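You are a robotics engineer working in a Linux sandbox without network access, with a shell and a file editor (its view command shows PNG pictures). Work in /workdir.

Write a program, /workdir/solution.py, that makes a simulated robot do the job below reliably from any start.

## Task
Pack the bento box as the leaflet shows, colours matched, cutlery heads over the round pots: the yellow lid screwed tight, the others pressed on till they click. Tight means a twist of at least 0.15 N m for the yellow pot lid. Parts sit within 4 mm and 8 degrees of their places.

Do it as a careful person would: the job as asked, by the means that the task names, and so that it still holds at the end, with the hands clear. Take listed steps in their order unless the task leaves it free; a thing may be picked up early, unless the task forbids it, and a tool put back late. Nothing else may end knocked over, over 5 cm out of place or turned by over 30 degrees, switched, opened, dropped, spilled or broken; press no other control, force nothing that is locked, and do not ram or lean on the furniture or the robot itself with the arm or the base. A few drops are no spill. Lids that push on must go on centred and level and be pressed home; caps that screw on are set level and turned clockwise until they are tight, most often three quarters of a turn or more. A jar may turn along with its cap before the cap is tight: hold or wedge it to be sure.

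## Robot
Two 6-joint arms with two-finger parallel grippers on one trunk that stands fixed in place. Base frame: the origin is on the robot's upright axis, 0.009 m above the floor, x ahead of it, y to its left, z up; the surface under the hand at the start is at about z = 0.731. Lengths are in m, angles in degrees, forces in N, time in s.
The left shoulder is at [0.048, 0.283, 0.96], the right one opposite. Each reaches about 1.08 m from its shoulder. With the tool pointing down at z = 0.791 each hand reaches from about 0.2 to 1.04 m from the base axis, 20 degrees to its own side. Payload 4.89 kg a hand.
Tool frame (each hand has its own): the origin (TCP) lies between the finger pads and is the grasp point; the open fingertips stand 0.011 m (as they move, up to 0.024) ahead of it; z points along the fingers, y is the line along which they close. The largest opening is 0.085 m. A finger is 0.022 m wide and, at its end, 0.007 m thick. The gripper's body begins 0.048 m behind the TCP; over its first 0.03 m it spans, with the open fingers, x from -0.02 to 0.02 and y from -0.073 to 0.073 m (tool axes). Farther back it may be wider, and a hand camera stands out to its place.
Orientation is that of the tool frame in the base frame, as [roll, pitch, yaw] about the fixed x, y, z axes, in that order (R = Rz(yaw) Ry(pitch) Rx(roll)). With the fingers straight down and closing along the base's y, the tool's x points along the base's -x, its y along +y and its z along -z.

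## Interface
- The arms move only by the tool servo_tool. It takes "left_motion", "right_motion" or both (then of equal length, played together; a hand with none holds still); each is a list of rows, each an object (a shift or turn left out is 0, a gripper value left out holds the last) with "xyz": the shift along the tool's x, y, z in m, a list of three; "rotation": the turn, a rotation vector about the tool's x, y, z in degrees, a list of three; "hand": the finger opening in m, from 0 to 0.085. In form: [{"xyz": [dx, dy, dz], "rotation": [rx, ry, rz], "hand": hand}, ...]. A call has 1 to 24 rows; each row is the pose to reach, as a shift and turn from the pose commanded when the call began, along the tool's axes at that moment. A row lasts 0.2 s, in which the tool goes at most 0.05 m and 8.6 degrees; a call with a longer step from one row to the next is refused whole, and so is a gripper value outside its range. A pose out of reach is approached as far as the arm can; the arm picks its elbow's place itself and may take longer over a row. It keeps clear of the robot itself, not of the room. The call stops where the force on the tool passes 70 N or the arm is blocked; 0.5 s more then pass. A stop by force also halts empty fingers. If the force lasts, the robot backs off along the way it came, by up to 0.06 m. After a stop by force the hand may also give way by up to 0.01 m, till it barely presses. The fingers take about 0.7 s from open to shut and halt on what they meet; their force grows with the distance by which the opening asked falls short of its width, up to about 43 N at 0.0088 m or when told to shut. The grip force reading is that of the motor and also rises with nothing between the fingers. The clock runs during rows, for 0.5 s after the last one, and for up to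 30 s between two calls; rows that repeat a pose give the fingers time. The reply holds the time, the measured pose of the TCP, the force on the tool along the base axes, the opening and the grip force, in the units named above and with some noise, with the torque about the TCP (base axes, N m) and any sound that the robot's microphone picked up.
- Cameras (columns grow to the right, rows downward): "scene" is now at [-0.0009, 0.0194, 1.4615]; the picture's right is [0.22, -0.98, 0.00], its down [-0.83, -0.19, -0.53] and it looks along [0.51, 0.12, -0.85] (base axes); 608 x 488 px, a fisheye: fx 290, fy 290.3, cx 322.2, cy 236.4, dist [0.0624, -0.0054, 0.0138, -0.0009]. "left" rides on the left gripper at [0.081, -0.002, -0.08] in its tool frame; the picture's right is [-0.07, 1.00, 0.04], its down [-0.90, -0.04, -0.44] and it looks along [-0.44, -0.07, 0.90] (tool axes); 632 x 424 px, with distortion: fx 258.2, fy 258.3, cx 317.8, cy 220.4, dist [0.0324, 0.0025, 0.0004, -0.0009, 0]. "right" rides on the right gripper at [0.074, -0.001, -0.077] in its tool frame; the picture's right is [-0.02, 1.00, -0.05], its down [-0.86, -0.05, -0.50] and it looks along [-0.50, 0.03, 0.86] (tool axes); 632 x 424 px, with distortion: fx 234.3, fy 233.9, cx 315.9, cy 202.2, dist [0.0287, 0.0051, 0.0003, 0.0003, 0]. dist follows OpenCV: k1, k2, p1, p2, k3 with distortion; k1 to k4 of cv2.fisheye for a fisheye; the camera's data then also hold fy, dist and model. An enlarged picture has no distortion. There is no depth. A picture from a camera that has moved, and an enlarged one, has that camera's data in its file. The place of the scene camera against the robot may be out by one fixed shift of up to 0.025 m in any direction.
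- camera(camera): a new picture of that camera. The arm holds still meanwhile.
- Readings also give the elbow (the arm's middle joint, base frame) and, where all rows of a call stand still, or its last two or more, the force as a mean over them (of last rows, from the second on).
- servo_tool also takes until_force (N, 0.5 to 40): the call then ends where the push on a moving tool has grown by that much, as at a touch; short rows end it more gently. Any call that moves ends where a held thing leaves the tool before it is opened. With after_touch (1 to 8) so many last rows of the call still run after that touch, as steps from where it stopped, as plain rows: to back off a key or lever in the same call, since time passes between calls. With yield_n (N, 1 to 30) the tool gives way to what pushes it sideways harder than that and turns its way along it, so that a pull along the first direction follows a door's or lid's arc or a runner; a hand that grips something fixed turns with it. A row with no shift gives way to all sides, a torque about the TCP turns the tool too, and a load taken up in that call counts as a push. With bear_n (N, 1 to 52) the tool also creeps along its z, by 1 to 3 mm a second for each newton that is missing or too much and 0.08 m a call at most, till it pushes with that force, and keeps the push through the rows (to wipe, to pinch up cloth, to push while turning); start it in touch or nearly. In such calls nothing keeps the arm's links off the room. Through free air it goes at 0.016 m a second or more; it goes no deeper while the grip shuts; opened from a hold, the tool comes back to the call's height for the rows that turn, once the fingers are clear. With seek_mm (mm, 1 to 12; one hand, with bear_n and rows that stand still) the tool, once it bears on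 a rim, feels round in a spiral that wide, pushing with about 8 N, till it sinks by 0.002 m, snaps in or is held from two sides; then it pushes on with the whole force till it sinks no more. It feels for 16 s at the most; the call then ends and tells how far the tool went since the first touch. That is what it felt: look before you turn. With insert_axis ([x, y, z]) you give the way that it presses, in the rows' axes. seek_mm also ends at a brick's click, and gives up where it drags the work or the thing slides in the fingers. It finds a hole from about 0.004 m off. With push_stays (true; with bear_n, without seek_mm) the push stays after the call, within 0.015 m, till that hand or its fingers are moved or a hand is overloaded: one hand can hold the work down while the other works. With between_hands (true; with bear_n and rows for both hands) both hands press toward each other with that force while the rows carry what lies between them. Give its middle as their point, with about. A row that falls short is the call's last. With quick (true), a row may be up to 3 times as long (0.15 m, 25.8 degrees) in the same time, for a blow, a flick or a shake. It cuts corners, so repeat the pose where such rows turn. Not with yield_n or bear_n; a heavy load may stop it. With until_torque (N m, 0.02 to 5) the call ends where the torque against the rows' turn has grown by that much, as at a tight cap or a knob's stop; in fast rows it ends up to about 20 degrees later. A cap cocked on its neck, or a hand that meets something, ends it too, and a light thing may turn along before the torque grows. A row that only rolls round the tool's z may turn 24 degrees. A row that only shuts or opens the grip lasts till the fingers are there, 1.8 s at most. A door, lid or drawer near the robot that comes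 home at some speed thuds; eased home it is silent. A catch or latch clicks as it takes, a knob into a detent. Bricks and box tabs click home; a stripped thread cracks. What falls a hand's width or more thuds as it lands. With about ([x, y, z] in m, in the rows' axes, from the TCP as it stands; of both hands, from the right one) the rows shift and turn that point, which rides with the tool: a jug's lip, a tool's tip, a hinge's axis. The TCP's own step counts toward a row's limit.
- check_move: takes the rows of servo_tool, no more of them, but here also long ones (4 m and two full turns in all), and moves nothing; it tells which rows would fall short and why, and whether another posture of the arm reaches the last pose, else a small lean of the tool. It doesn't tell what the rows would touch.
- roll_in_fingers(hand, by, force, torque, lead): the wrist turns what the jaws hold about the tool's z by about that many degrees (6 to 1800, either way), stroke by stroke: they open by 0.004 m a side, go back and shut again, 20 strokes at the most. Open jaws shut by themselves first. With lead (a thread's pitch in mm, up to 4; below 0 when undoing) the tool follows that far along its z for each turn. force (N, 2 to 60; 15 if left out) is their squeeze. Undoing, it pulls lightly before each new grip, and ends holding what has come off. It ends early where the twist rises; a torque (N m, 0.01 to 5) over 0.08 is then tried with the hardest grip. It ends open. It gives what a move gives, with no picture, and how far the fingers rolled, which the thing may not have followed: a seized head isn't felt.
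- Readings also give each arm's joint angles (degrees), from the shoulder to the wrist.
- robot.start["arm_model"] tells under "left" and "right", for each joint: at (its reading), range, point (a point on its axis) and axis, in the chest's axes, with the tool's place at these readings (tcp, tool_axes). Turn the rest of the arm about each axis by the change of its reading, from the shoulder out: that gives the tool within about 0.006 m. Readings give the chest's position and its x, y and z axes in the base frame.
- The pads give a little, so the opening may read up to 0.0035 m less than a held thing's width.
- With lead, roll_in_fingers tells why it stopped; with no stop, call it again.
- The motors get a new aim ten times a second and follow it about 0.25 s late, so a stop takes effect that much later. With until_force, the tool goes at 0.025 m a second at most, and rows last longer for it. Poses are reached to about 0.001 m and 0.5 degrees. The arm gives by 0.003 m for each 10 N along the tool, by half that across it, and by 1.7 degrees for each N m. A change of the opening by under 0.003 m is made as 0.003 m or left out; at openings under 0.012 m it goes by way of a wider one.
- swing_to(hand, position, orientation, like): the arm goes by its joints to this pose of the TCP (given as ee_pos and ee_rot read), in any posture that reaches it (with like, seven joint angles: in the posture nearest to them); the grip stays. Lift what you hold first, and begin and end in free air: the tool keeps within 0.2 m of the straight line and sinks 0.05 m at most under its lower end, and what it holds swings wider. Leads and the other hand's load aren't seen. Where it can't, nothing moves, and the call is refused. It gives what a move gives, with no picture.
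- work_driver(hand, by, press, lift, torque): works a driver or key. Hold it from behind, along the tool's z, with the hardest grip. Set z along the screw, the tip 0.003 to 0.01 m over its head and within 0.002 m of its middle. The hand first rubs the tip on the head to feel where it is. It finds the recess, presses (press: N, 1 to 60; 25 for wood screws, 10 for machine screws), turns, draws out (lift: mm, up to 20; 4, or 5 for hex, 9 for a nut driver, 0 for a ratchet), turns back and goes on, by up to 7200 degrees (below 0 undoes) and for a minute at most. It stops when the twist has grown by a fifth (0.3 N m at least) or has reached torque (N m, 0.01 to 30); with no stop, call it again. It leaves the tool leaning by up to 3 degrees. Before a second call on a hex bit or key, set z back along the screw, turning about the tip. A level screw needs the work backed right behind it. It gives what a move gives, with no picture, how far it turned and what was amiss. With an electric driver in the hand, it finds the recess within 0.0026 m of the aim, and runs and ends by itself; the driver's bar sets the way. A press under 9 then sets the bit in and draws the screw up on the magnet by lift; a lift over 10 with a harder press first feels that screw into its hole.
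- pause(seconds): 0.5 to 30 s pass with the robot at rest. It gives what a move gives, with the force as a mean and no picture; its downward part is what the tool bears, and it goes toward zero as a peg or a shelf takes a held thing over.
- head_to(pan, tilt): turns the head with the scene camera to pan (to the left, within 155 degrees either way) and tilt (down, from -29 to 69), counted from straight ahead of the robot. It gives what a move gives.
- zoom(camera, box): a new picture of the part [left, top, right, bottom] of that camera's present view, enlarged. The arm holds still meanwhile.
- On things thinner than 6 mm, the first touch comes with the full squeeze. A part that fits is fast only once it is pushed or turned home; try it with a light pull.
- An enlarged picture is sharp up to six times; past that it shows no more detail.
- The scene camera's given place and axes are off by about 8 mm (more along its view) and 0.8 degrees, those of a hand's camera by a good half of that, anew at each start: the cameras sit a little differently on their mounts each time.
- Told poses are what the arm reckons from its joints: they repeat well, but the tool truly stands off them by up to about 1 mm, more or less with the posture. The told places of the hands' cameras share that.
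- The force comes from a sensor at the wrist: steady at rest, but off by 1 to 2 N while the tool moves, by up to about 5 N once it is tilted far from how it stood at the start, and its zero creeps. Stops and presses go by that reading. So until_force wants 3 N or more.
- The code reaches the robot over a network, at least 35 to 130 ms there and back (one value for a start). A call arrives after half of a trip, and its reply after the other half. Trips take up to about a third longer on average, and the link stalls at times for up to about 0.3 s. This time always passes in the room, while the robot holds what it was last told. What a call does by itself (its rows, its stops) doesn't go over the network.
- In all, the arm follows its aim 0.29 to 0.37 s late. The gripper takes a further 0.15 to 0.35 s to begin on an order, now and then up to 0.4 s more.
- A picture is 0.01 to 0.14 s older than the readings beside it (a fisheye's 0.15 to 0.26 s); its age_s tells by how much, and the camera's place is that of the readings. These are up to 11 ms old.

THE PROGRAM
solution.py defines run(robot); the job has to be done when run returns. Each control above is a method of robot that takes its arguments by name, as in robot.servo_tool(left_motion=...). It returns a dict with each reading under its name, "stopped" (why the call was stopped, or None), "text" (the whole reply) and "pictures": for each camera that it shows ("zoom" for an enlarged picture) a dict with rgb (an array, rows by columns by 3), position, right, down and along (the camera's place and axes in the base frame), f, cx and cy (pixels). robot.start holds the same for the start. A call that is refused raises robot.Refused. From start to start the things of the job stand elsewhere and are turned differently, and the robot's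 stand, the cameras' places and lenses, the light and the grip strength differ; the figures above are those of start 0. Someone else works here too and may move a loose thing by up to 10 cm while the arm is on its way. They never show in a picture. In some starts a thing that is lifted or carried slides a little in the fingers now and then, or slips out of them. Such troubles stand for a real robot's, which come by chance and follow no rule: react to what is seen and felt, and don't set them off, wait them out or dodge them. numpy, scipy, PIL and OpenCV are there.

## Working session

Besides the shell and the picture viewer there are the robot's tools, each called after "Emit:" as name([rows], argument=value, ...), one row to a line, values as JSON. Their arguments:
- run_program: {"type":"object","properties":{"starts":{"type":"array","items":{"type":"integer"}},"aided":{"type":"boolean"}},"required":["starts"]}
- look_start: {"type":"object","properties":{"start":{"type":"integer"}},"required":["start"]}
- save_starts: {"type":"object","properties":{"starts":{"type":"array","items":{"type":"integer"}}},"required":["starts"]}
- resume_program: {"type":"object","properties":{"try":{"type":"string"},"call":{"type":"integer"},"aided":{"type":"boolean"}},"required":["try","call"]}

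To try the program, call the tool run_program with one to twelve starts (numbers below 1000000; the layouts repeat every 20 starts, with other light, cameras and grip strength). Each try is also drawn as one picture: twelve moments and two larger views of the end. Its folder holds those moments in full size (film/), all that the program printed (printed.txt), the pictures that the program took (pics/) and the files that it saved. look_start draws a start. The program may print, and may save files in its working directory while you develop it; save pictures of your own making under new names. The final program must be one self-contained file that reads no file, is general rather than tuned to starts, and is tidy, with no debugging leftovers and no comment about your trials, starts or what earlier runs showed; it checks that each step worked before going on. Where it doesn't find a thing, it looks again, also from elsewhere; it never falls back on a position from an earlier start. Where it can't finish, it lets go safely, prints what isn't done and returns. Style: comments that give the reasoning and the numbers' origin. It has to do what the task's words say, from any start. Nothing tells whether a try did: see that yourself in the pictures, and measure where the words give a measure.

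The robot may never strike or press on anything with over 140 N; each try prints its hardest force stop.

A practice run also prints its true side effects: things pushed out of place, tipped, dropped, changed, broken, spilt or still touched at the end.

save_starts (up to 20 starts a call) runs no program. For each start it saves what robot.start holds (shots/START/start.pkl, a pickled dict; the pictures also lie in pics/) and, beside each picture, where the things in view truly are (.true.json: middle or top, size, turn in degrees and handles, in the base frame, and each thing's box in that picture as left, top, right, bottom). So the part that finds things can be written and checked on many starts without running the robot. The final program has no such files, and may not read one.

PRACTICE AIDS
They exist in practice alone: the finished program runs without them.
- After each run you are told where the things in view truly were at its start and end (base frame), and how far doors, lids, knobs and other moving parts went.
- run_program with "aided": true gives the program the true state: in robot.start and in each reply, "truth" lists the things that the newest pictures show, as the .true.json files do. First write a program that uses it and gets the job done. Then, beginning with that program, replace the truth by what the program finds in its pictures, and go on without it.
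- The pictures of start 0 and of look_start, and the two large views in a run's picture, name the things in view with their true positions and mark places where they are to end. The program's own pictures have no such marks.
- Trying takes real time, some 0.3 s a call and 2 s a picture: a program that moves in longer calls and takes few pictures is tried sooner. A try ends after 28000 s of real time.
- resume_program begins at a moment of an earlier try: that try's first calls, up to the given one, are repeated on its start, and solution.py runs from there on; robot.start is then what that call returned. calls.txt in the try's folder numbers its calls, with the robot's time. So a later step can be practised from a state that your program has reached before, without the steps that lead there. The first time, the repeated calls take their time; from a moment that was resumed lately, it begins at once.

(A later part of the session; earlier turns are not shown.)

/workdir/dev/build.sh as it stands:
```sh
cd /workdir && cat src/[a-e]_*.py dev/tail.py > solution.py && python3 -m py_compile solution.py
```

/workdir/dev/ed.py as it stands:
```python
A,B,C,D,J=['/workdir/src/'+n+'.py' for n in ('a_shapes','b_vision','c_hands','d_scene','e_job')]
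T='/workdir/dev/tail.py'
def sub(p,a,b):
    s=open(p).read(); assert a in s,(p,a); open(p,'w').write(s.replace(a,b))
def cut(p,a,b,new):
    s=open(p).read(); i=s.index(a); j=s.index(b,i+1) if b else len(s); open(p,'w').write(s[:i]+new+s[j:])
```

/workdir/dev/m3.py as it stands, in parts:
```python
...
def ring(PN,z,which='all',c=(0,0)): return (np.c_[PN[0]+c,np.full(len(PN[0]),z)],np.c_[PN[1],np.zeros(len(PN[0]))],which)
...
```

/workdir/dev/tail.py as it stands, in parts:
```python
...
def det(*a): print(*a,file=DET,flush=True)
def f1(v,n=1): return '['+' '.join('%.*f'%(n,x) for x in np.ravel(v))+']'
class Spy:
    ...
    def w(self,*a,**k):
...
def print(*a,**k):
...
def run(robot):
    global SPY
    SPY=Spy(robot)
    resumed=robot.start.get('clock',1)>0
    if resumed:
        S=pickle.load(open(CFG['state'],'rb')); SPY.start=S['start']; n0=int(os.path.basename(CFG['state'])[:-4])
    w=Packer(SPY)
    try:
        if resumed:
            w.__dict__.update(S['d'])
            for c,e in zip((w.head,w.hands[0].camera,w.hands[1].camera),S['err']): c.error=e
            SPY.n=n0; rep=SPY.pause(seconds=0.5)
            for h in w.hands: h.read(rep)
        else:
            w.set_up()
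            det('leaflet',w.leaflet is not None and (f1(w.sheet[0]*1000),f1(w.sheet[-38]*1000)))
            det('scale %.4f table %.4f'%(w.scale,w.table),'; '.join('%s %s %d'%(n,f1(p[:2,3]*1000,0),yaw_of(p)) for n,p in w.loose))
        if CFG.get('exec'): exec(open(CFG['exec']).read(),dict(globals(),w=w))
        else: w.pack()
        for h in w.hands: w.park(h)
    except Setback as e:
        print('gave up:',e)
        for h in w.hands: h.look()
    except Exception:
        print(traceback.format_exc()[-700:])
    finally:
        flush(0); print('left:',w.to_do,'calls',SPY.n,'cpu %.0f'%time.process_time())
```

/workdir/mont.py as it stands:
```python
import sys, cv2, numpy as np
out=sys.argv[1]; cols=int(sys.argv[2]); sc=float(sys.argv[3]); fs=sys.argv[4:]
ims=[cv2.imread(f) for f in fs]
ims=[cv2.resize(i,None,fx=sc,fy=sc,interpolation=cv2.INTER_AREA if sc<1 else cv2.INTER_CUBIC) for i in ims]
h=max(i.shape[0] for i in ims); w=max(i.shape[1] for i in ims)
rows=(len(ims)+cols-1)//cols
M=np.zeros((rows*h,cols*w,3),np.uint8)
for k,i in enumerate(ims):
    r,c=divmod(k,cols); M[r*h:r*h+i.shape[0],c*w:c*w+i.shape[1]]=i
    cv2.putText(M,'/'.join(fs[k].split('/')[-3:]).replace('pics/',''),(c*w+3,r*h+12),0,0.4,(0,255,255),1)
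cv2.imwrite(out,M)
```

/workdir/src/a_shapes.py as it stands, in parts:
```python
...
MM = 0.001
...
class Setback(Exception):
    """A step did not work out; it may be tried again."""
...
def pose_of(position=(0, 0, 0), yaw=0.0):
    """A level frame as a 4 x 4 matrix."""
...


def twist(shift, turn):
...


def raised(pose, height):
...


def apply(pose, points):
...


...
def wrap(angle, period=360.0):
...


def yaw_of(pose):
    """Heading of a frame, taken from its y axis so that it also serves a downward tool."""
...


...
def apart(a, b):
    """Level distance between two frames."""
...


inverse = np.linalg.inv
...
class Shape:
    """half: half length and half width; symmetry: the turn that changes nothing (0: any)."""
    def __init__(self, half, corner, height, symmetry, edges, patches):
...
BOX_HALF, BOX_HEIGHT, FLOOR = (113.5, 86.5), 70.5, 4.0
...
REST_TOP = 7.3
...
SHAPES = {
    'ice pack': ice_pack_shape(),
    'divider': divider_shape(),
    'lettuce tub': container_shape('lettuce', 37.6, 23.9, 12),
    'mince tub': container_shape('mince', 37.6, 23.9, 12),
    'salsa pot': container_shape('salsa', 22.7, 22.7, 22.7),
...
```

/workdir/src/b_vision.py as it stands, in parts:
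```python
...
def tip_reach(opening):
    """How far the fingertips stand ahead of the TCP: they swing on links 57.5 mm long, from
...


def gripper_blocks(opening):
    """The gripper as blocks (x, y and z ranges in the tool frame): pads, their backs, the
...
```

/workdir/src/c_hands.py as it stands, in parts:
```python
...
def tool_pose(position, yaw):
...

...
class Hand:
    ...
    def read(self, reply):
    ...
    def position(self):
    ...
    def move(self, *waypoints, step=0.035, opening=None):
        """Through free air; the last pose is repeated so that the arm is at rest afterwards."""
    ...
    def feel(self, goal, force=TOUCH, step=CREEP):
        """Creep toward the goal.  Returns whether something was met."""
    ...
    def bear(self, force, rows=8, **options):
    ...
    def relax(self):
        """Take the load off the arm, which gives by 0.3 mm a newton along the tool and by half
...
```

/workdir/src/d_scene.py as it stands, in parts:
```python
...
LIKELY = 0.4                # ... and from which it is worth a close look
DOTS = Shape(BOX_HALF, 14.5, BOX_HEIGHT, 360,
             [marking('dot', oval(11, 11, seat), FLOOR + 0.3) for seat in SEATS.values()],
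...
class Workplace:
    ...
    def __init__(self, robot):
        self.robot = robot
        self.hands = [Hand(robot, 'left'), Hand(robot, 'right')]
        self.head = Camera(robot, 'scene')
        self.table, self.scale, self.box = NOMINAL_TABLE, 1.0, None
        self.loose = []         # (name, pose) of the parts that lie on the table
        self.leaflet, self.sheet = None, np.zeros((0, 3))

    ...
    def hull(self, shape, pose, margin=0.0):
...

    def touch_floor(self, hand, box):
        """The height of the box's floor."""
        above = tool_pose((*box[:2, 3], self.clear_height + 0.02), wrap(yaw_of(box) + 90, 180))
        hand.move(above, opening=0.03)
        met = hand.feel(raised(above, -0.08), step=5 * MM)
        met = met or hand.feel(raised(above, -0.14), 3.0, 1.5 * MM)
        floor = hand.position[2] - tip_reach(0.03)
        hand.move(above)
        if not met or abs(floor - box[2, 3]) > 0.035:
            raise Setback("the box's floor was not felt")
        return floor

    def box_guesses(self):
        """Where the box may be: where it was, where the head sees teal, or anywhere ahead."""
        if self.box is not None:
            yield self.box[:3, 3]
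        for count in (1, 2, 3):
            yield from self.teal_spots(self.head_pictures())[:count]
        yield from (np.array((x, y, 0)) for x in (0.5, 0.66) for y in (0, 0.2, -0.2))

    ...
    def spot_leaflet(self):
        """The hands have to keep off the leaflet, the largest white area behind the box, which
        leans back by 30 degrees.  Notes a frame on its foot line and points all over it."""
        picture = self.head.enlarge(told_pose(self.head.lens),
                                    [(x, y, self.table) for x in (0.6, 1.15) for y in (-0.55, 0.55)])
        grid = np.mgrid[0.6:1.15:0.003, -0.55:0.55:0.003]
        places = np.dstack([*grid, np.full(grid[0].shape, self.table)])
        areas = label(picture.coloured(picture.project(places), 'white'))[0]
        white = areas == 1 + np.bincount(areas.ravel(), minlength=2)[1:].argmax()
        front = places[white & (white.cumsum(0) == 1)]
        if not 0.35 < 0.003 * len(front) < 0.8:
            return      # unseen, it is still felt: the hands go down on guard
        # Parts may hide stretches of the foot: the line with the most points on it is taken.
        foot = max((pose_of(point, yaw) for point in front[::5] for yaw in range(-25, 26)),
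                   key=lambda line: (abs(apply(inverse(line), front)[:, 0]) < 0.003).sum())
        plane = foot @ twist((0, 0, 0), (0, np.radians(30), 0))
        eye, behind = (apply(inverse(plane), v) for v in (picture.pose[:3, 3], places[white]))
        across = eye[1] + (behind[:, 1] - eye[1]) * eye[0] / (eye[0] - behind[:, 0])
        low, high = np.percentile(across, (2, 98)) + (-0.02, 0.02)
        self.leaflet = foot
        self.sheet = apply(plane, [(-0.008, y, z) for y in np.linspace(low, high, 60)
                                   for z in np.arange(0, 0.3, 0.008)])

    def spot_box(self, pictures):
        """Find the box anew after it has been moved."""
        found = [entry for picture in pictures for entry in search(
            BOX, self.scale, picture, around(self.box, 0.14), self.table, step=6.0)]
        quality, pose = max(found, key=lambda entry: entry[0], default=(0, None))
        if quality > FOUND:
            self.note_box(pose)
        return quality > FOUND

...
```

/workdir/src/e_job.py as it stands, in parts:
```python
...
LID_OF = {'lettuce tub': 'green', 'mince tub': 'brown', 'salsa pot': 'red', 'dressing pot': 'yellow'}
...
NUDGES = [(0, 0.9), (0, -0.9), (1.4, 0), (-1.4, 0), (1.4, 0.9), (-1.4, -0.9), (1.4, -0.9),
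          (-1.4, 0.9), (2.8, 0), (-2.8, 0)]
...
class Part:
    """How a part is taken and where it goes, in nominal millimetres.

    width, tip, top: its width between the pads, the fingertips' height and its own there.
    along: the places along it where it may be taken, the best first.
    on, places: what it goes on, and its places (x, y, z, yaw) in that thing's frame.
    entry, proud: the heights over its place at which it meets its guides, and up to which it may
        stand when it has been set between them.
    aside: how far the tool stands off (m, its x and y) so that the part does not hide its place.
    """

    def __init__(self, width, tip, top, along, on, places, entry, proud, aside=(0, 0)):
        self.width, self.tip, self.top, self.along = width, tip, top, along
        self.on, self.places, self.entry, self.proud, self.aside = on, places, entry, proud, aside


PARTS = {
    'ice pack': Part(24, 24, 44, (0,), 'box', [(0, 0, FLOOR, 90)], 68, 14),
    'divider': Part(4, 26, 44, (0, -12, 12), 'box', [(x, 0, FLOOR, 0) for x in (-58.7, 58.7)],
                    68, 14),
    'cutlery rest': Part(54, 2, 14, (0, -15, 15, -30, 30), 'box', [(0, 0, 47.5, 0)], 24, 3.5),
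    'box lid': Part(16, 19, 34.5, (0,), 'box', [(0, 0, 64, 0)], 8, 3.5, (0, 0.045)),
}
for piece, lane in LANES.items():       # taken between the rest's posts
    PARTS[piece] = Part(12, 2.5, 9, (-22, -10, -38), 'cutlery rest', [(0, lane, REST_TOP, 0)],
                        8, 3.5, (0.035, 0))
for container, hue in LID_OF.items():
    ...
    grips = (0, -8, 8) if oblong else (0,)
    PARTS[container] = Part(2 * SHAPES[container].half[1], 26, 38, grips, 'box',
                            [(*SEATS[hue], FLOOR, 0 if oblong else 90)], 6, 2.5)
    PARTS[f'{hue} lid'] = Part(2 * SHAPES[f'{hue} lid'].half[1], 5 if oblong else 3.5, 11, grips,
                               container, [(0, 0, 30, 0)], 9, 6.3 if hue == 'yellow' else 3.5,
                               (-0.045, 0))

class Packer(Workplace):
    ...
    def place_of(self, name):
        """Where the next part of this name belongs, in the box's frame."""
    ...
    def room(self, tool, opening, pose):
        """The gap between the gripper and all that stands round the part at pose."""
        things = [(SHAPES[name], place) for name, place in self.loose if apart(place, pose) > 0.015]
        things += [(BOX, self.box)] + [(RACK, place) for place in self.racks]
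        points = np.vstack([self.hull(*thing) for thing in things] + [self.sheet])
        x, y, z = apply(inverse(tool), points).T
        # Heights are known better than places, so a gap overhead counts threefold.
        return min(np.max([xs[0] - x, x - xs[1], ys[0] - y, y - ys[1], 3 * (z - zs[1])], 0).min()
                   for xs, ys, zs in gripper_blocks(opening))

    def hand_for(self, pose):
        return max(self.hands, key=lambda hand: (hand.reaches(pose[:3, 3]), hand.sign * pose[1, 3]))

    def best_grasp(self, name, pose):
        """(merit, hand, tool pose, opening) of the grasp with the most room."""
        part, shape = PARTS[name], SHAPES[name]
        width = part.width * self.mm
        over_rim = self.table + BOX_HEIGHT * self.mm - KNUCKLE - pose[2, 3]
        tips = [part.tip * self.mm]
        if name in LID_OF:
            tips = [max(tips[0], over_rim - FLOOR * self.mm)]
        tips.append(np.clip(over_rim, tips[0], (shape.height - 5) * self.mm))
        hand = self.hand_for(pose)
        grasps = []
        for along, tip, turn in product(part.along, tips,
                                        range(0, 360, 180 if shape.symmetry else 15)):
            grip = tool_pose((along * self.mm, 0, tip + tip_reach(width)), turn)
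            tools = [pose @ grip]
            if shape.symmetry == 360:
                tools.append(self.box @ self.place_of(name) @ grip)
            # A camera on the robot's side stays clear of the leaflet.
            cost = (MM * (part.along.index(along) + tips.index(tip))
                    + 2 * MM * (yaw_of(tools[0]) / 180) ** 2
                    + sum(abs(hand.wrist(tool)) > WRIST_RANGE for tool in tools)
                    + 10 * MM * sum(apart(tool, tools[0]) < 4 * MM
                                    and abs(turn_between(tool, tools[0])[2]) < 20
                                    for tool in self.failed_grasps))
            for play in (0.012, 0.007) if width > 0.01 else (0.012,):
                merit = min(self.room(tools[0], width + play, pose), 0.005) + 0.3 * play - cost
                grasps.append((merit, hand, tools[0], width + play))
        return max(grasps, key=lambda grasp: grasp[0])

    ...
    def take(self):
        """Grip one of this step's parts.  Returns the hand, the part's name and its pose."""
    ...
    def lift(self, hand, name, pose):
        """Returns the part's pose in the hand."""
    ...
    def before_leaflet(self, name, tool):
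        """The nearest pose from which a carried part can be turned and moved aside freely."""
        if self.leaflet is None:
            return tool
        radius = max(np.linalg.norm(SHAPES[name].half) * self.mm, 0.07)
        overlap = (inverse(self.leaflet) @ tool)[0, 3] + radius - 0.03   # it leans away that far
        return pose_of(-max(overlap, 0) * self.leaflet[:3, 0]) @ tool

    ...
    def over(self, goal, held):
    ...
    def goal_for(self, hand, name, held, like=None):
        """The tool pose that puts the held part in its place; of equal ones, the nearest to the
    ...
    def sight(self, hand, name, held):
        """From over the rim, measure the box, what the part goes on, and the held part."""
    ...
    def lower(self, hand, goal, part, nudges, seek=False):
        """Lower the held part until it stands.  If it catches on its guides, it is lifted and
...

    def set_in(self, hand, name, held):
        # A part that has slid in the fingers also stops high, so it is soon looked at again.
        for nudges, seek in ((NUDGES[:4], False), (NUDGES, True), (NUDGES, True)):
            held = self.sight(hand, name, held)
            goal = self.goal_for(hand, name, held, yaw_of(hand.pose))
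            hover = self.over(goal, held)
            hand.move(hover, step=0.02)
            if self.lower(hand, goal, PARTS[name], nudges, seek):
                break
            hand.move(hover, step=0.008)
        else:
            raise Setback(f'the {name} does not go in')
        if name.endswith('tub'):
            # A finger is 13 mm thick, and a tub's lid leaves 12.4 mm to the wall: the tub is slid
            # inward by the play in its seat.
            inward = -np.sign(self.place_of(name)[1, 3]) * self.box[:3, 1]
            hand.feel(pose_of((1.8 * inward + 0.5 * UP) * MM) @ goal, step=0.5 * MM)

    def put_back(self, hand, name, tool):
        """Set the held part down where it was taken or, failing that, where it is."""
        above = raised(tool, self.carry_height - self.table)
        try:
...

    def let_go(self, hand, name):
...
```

```bash
cd /workdir && python3 - <<'E'
exec(open('dev/ed.py').read())
# leaflet as a solid
sub(D,"self.leaflet, self.sheet = None, np.zeros((0, 3))","self.leaflet, self.leaflet_half = pose_of((2, 0, 0)), 0.0     # out of the way until seen")
sub(D,"Notes a frame on its foot line and points all over it.","Notes the middle of its foot line and its half width.")
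sub(D,"plane = foot @ twist((0, 0, 0), (0, np.radians(30), 0))\n        eye, behind = (apply(inverse(plane), v)","eye, behind = (apply(inverse(foot @ LEAN), v)")
sub(D,"the largest white area behind the box, which\n        leans back by 30 degrees.  Notes the","the largest white area behind the box.\n        Notes the")
cut(D,"        low, high = np.percentile(across","    def spot_box(","""        low, high = np.percentile(across, (1, 99))
        self.leaflet = foot @ pose_of((0, (low + high) / 2, 0))
        self.leaflet_half = (high - low) / 2 / 0.98

    def leaflet_gap(self, points):
        \"\"\"How far the points keep off the leaflet's stand, less what the head may be out by.\"\"\"
        x, y, _ = apply(inverse(self.leaflet @ LEAN), points).T
        return np.maximum(-x, abs(y) - self.leaflet_half).min() - 0.005

""")
sub(D,"DOTS = Shape(","LEAN = twist((0, 0, 0), (0, np.radians(30), 0))     # of the leaflet, about its foot line\nDOTS = Shape(")
cut(J,"        points = np.vstack([self.hull(*thing)","    def hand_for(","""        x, y, z = apply(inverse(tool), np.vstack([self.hull(*thing) for thing in things])).T
        gaps = []
        for xs, ys, zs in gripper_blocks(opening):
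            # Heights are known better than places, so a gap overhead counts threefold.
            gaps += [np.max([xs[0] - x, x - xs[1], ys[0] - y, y - ys[1], 3 * (z - zs[1])], 0).min(),
                     self.leaflet_gap(apply(tool, list(product(xs, ys, zs))))]
        return min(gaps)

""")
# explicit range of fingertip heights
sub(J,"""    width, tip, top: its width between the pads, the fingertips' height and its own there.
""","""    width, tips, top: its width between the pads, the fingertips' lowest and highest level on it,
        and its height there.
""")
sub(J,"def __init__(self, width, tip, top,","def __init__(self, width, tips, top,")
sub(J,"self.width, self.tip, self.top, self.along = width, tip, top, along","self.width, self.tips, self.top, self.along = width, tips, top, along")
sub(J,"Part(24, 24, 44,","Part(24, (24, 36), 44,")
sub(J,"""Part(4, 26, 44, (0, -12, 12), 'box', [(x, 0, FLOOR, 0) for x in (-58.7, 58.7)],
                    68, 14)""","""Part(4, (26, 38), 44, (0, -12, 12), 'box',
                    [(x, 0, FLOOR, 0) for x in (-58.7, 58.7)], 68, 14)""")
sub(J,"Part(54, 2, 14,","Part(54, (2, 2), 14,")
sub(J,"Part(16, 19, 34.5,","Part(16, (19, 27), 34.5,")
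sub(J,"Part(12, 2.5, 9,","Part(12, (2.5, 4), 9,")
sub(J,".half[1], 26, 38, grips",".half[1], (26, 33), 38, grips")
sub(J,"""Part(2 * SHAPES[f'{hue} lid'].half[1], 5 if oblong else 3.5, 11, grips,
                               container, [(0, 0, 30, 0)], 9, 6.3 if hue == 'yellow' else 3.5,
                               (-0.045, 0))""","""Part(2 * SHAPES[f'{hue} lid'].half[1], (5 if oblong else 3.5, 6), 11,
                               grips, container, [(0, 0, 30, 0)], 9,
                               6.3 if hue == 'yellow' else 3.5, (-0.045, 0))""")
cut(J,"        tips = [part.tip * self.mm]","        hand = self.hand_for(pose)\n        grasps","""        low, high = np.multiply(part.tips, self.mm)
        if name in LID_OF:
            low = max(low, over_rim - FLOOR * self.mm)
        tips = [low, np.clip(over_rim, low, high)]
""")
# floor touch
cut(D,"    def touch_floor(","    def box_guesses(","""    def touch_floor(self, hand, box):
        \"\"\"The height of the box's floor, felt where the seats leave the most of it free.  Of two
        touches the lower counts, in case one should meet a seat's ring.\"\"\"
        heights = []
        for aside in (0.008, 0.02):
            above = tool_pose((*apply(box, (aside, 0, 0))[:2], self.clear_height + 0.02),
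                              wrap(yaw_of(box) + 90, 180))
            hand.move(above, opening=0.02)
            met = hand.feel(raised(above, -0.08), step=5 * MM)
            if met or hand.feel(raised(above, -0.14), 3.0, 1.5 * MM):
                heights.append(hand.position[2] - tip_reach(0.02))
            hand.move(above)
        if not heights or abs(min(heights) - box[2, 3]) > 0.035:
            raise Setback("the box's floor was not felt")
        return min(heights)

""")
cut(J,"        if name.endswith('tub'):\n            # A finger is 13","    def put_back(","\n")
sub(J,"""                break
            hand.move(hover, step=0.008)
        else:
            raise Setback(f'the {name} does not go in')""","""                return
            hand.move(hover, step=0.008)
        raise Setback(f'the {name} does not go in')""")
open('dev/x3.py','w').write('''
w.leaflet=pose_of((2,0,0))
for want in ('green lid','brown lid'):
    w.to_do=[[want]]
    hand,name,pose=w.take(); held=w.lift(hand,name,pose)
    for trial in range(3):
        held=w.sight(hand,name,held); goal=w.goal_for(hand,name,held,yaw_of(hand.pose))
        inward=-np.sign(w.place_of(name)[1,3])*w.box[:3,1]; sgn=np.sign(inward@goal[:3,1])
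        lean=(0,0,4)[trial]
        # lean about the lid's lower outer edge
        piv=pose_of((0,-sgn*27.5*w.mm,held[2,3]))
        goal=goal@piv@twist((0,0,0),(sgn*np.radians(lean),0,0))@inverse(piv)
        hover=w.over(goal,held); hand.move(hover,step=0.02)
        out=[]
        def note(k): out.append(k+' '+f1(1000*apply(inverse(goal),hand.position)))
        hand.feel(raised(goal,0.012),step=4*MM); note('a')
        hand.feel(raised(goal,-3*MM),step=1.5*MM); note('b')
        if hand.position[2]-goal[2,3]>3*MM:
            if trial==0:
                for f in (6,10):
                    hand.bear(f); note('bear%d'%f)
                    if hand.position[2]-goal[2,3]<3*MM: break
            else:
                hand.bear(6,seek_mm=2); note('seek2')
        print(name,trial,*out,hand.clicks)
        hand.relax(); hand.move(raised(hand.aim,0.01),hover,step=0.008)
    w.set_in(hand,name,held); w.let_go(hand,name)
''')
E
ls runs/022_start29/state | tr '\n' ' '; echo '{"state":"/workdir/runs/022_start29/state/330.pkl","exec":"/workdir/dev/x3.py"}' > dev/cfg.json; sh dev/build.sh
```

```text
106.pkl 133.pkl 161.pkl 186.pkl 211.pkl 238.pkl 264.pkl 330.pkl 384.pkl 44.pkl 440.pkl 486.pkl 
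```

Emit:
resume_program(try="022_start29", call=330, aided=true)

```text
start 29: the program ran to its end; ended at 950 s after 154 calls; force stops 0; side effects: none; picture: runs/023_start29/film.png
truly, at the start (base frame, m): bento box middle [0.649, -0.123, 0.771], turned -98.0 degrees; ice pack middle [0.48, 0.03, 0.758], turned -161.0 degrees; divider middle [0.463, -0.553, 0.763], turned -74.0 degrees; divider middle [0.431, -0.562, 0.763], turned -74.0 degrees; lettuce tub middle [0.784, -0.225, 0.755], turned -91.0 degrees; mince tub middle [0.699, -0.356, 0.755], turned -72.0 degrees; salsa pot middle [0.442, -0.354, 0.755], turned -75.0 degrees; dressing pot middle [0.705, -0.429, 0.755], turned 114.0 degrees; travel fork middle [0.459, -0.161, 0.742], turned -115.0 degrees; travel spoon middle [0.478, 0.338, 0.742], turned -81.0 degrees; cutlery rest middle [0.53, 0.232, 0.744], turned -116.0 degrees; green tub lid middle [0.519, -0.319, 0.743], turned 10.0 degrees; brown tub lid middle [0.541, -0.406, 0.743], turned -79.0 degrees; red pot lid middle [0.863, -0.432, 0.743], turned -157.0 degrees; yellow pot lid middle [0.593, -0.595, 0.743], turned -141.0 degrees; bento lid middle [0.736, 0.219, 0.754], turned -123.0 degrees
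truly, at the end (base frame, m): bento box middle [0.645, -0.13, 0.771], turned -98.0 degrees; ice pack middle [0.646, -0.13, 0.762], turned -98.0 degrees; divider middle [0.654, -0.076, 0.762], turned 82.0 degrees; divider middle [0.639, -0.182, 0.762], turned 81.0 degrees; lettuce tub middle [0.693, -0.082, 0.759], turned -98.0 degrees; mince tub middle [0.614, -0.07, 0.759], turned 82.0 degrees; salsa pot middle [0.678, -0.19, 0.759], turned -85.0 degrees; dressing pot middle [0.599, -0.179, 0.759], turned 142.0 degrees; travel fork middle [0.459, -0.161, 0.742], turned -115.0 degrees; travel spoon middle [0.478, 0.338, 0.742], turned -81.0 degrees; cutlery rest middle [0.53, 0.232, 0.744], turned -116.0 degrees; green tub lid middle [0.693, -0.082, 0.776], turned 82.0 degrees; brown tub lid middle [0.614, -0.07, 0.776], turned 83.0 degrees; red pot lid middle [0.863, -0.432, 0.743], turned -157.0 degrees; yellow pot lid middle [0.599, -0.179, 0.775], turned -59.0 degrees; bento lid middle [0.736, 0.219, 0.754], turned -123.0 degrees
green lid 0 a [-0.6 0.4 -12.7] b [-0.7 0.1 -6.0] bear6 [-0.7 0.1 -5.5] bear10 [-0.7 -0.2 -5.0] 0
green lid 1 a [-0.3 0.0 -12.2] b [-0.4 -0.2 -6.0] seek2 [1.8 -1.5 -1.9] 0
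green lid 2 a [-0.1 -1.0 -11.7] b [-0.1 -0.4 -4.7] seek2 [-1.7 1.0 -4.6] 0
brown lid 0 a [-0.4 -0.3 -20.3] b [-0.4 -0.2 -5.8] bear6 [-0.4 -0.2 -5.6] bear10 [-0.4 -0.2 -5.3] 0
brown lid 1 a [-0.0 -0.4 -20.3] b [-0.1 0.1 -6.4] seek2 [1.7 3.9 -1.6] 0
brown lid 2 a [0.0 0.5 -12.4] b [0.1 0.0 -4.4] seek2 [1.1 0.0 -3.9] 0
left: [['brown lid']] calls 484 cpu 4
```

```bash
cd /workdir && python3 - <<'E'
exec(open('dev/ed.py').read())
cut(J,"    def set_in(","    def put_back(",'''    def off_the_wall(self, name, goal, held):
        """A finger is 13 mm thick, and a tub's lid leaves a nominal 12.4 mm to the box's wall.  So
        the hand leans inward, about the lid's inner edge; once let go, the lid drops level."""
        inward = np.sign((self.box - goal)[:3, 3] @ goal[:3, 1])
        lean = 2.3 * max(0, 13.3 - 12.4 * self.scale)
        edge = pose_of((0, inward * SHAPES[name].half[1] * self.mm, held[2, 3]))
        return goal @ edge @ twist((0, 0, 0), (inward * np.radians(lean), 0, 0)) @ inverse(edge)

    def set_in(self, hand, name, held):
        cramped = PARTS[name].on.endswith('tub')
        # A part that has slid in the fingers also stops high, so it is soon looked at again.
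        for nudges, seek in ((NUDGES[:4], cramped), (NUDGES, True), (NUDGES, True)):
            held = self.sight(hand, name, held)
            goal = self.goal_for(hand, name, held, yaw_of(hand.pose))
            if cramped:
                goal = self.off_the_wall(name, goal, held)
            hover = self.over(goal, held)
            hand.move(hover, step=0.02)
            if self.lower(hand, goal, PARTS[name], nudges, seek):
                if apart(hand.pose, goal) > 2 * MM:     # seeking drags the light box along
                    self.box[:2, 3] += (hand.pose - goal)[:2, 3]
                return
            hand.move(raised(hand.aim, 0.01), hover, step=0.008)
        raise Setback(f'the {name} does not go in')

''')
sub(J,"""        if self.leaflet is None:
            return tool
""","")
E
(python3 dev/sum.py 021; python3 dev/sum.py 022) | grep "^##\|fork room\|spoon room\|rest room" | sed 's/room.*held [^|]*|//' | cut -c1-110 | grep -v "room"; python3 mont.py tmp/a.png 2 1.0 runs/022_start3/dbg/45[57].jpg runs/022_start3/dbg/456.jpg  runs/022_start3/dbg/506.jpg 2>&1 | tail -1; ls runs/022_start3/dbg/4[5-7]*.jpg | tr '\n' ' '
```

```text
## 021_start5
   400 cutlery rest  [-0.1 0.1 -0.9] | insp 0.98 -0.6 -0.1
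   452 spoon  [-0.2 0.3 -1.7] | insp 0.83 0.3 0.8
   481 fork  NUDGES 2 [0.2 -0.9 -1.5] | insp 0.92 0.8 -0.4
## 021_start7
   393 cutlery rest  [-0.2 0.2 -0.8] | insp 0.94 -1.2 -0.6
   418 spoon  [0.3 -0.2 -1.3] | insp 0.90 0.1 0.3
   474 fork  [-0.2 0.0 -1.2] | insp 0.92 -0.4 -0.5
## 021_start9
   491 cutlery rest  [0.1 -0.4 0.1] | insp 0.98 0.2 0.3
   517 fork  [-0.2 0.1 -1.3] | insp 0.91 -0.0 0.0
   545 spoon  [-0.1 -0.3 -0.9] | insp 0.87 0.7 -0.4
## 022_start1
   429 cutlery rest  [-0.9 -0.3 -1.3] | insp 0.91 -2.5 0.1
   454 fork  NUDGES 3 [1.7 0.1 -1.2] | insp 0.91 1.1 0.3
   487 spoon  [0.4 0.1 -0.7] | insp 0.88 0.7 0.3
## 022_start2
   404 cutlery rest  [0.5 -0.2 -0.3] | insp 0.97 0.7 -0.6
   429 spoon  [-0.0 -0.2 -1.0] | insp 0.85 0.0 -0.0
   457 fork  [-0.4 0.4 -1.0] | insp 0.91 0.0 0.2
## 022_start29
## 022_start3
   419 cutlery rest  [-0.0 -0.4 -1.0] | insp 0.92 -0.2 0.1
   444 fork  NUDGES 3 [1.3 -0.4 -1.3] | insp 0.91 1.1 0.5
   477 spoon  NUDGES 3 [1.4 -0.1 -1.4] | insp 0.84 1.4 -0.2
## 022_start6
   404 cutlery rest  [-0.3 0.1 -0.7] | insp 0.96 -0.5 0.2
   430 spoon  [-0.1 -0.1 -1.5] | insp 0.86 0.3 0.7
   470 fork  [-0.2 -0.2 -0.8] | insp 0.92 -0.7 -0.6
## 022_start8
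   439 cutlery rest  [0.0 -0.7 -0.3] | insp 0.93 0.4 0.6
   466 fork  [-0.1 0.2 -1.0] | insp 0.88 1.2 -0.2
   503 spoon  [-0.3 -0.0 -1.1] | insp 0.85 -0.0 0.8
runs/022_start3/dbg/453.jpg runs/022_start3/dbg/455.jpg runs/022_start3/dbg/456.jpg runs/022_start3/dbg/471.jpg runs/022_start3/dbg/473.jpg runs/022_start3/dbg/475.jpg runs/022_start3/dbg/477.jpg 
```

View /workdir/tmp/a.png

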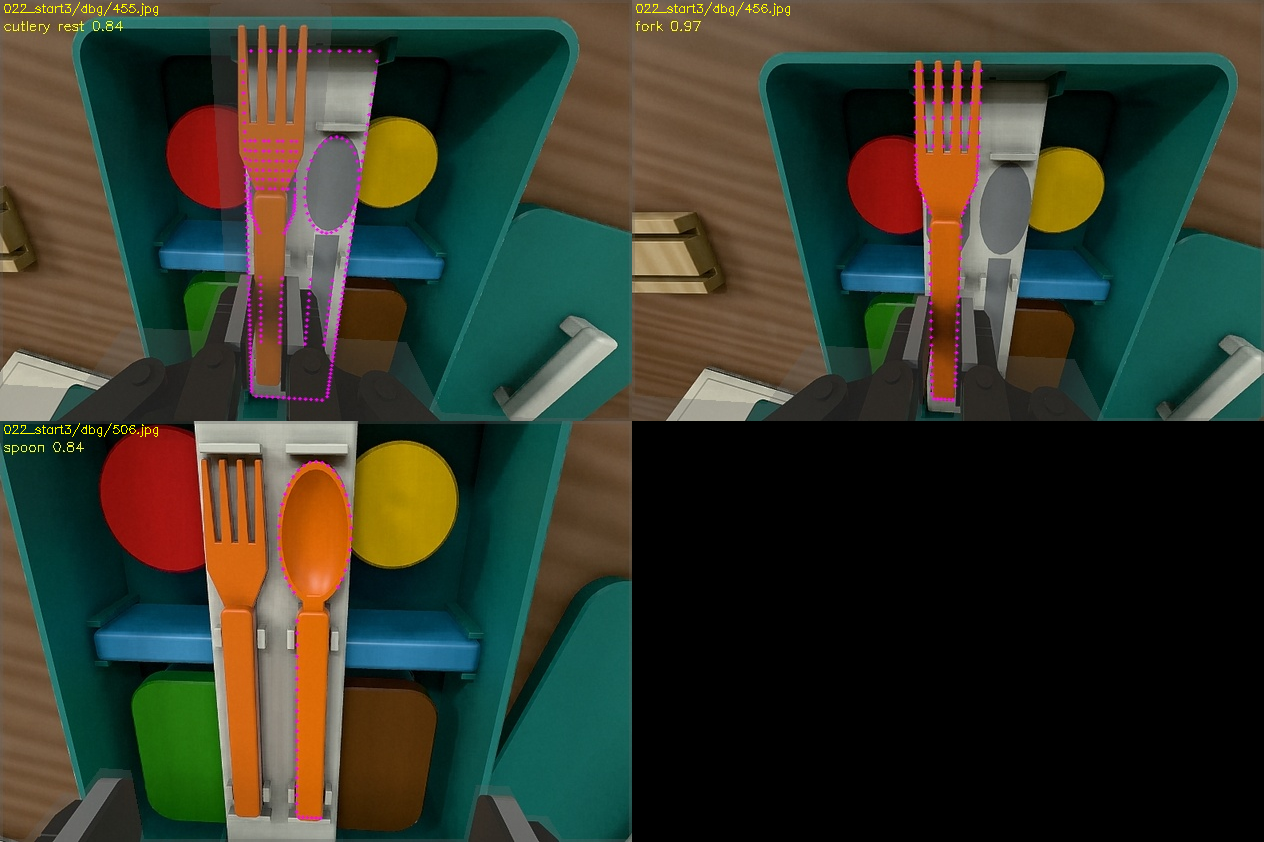

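```bash
cd /workdir && python3 - <<'E'
exec(open('dev/ed.py').read())
sub(J,"""(-22, -10, -38), 'cutlery rest', [(0, lane, REST_TOP, 0)],
                        8, 3.5, (0.035, 0))""","""(-22, -10, -38), 'cutlery rest',
                        [(-0.5, lane, REST_TOP, 0)], 8, 3.5, (0.035, 0))""")
cut(T,"            det('leaflet'","            det('scale","            det('leaflet',f1(w.leaflet[:2,3]*1000),yaw_of(w.leaflet),w.leaflet_half)\n")
E
sh dev/build.sh; echo 'python3 /workdir/dev/sum.py $1 | grep "^##\|^!!\|scale\|NUDG\|SEEK\|LOW\|seen\|NO\|room -\|yellow" | sed "s/ | h\([0-9-]\)/ h\1/g" | cut -c1-250' > dev/s.sh
```

```text
(no output)
```

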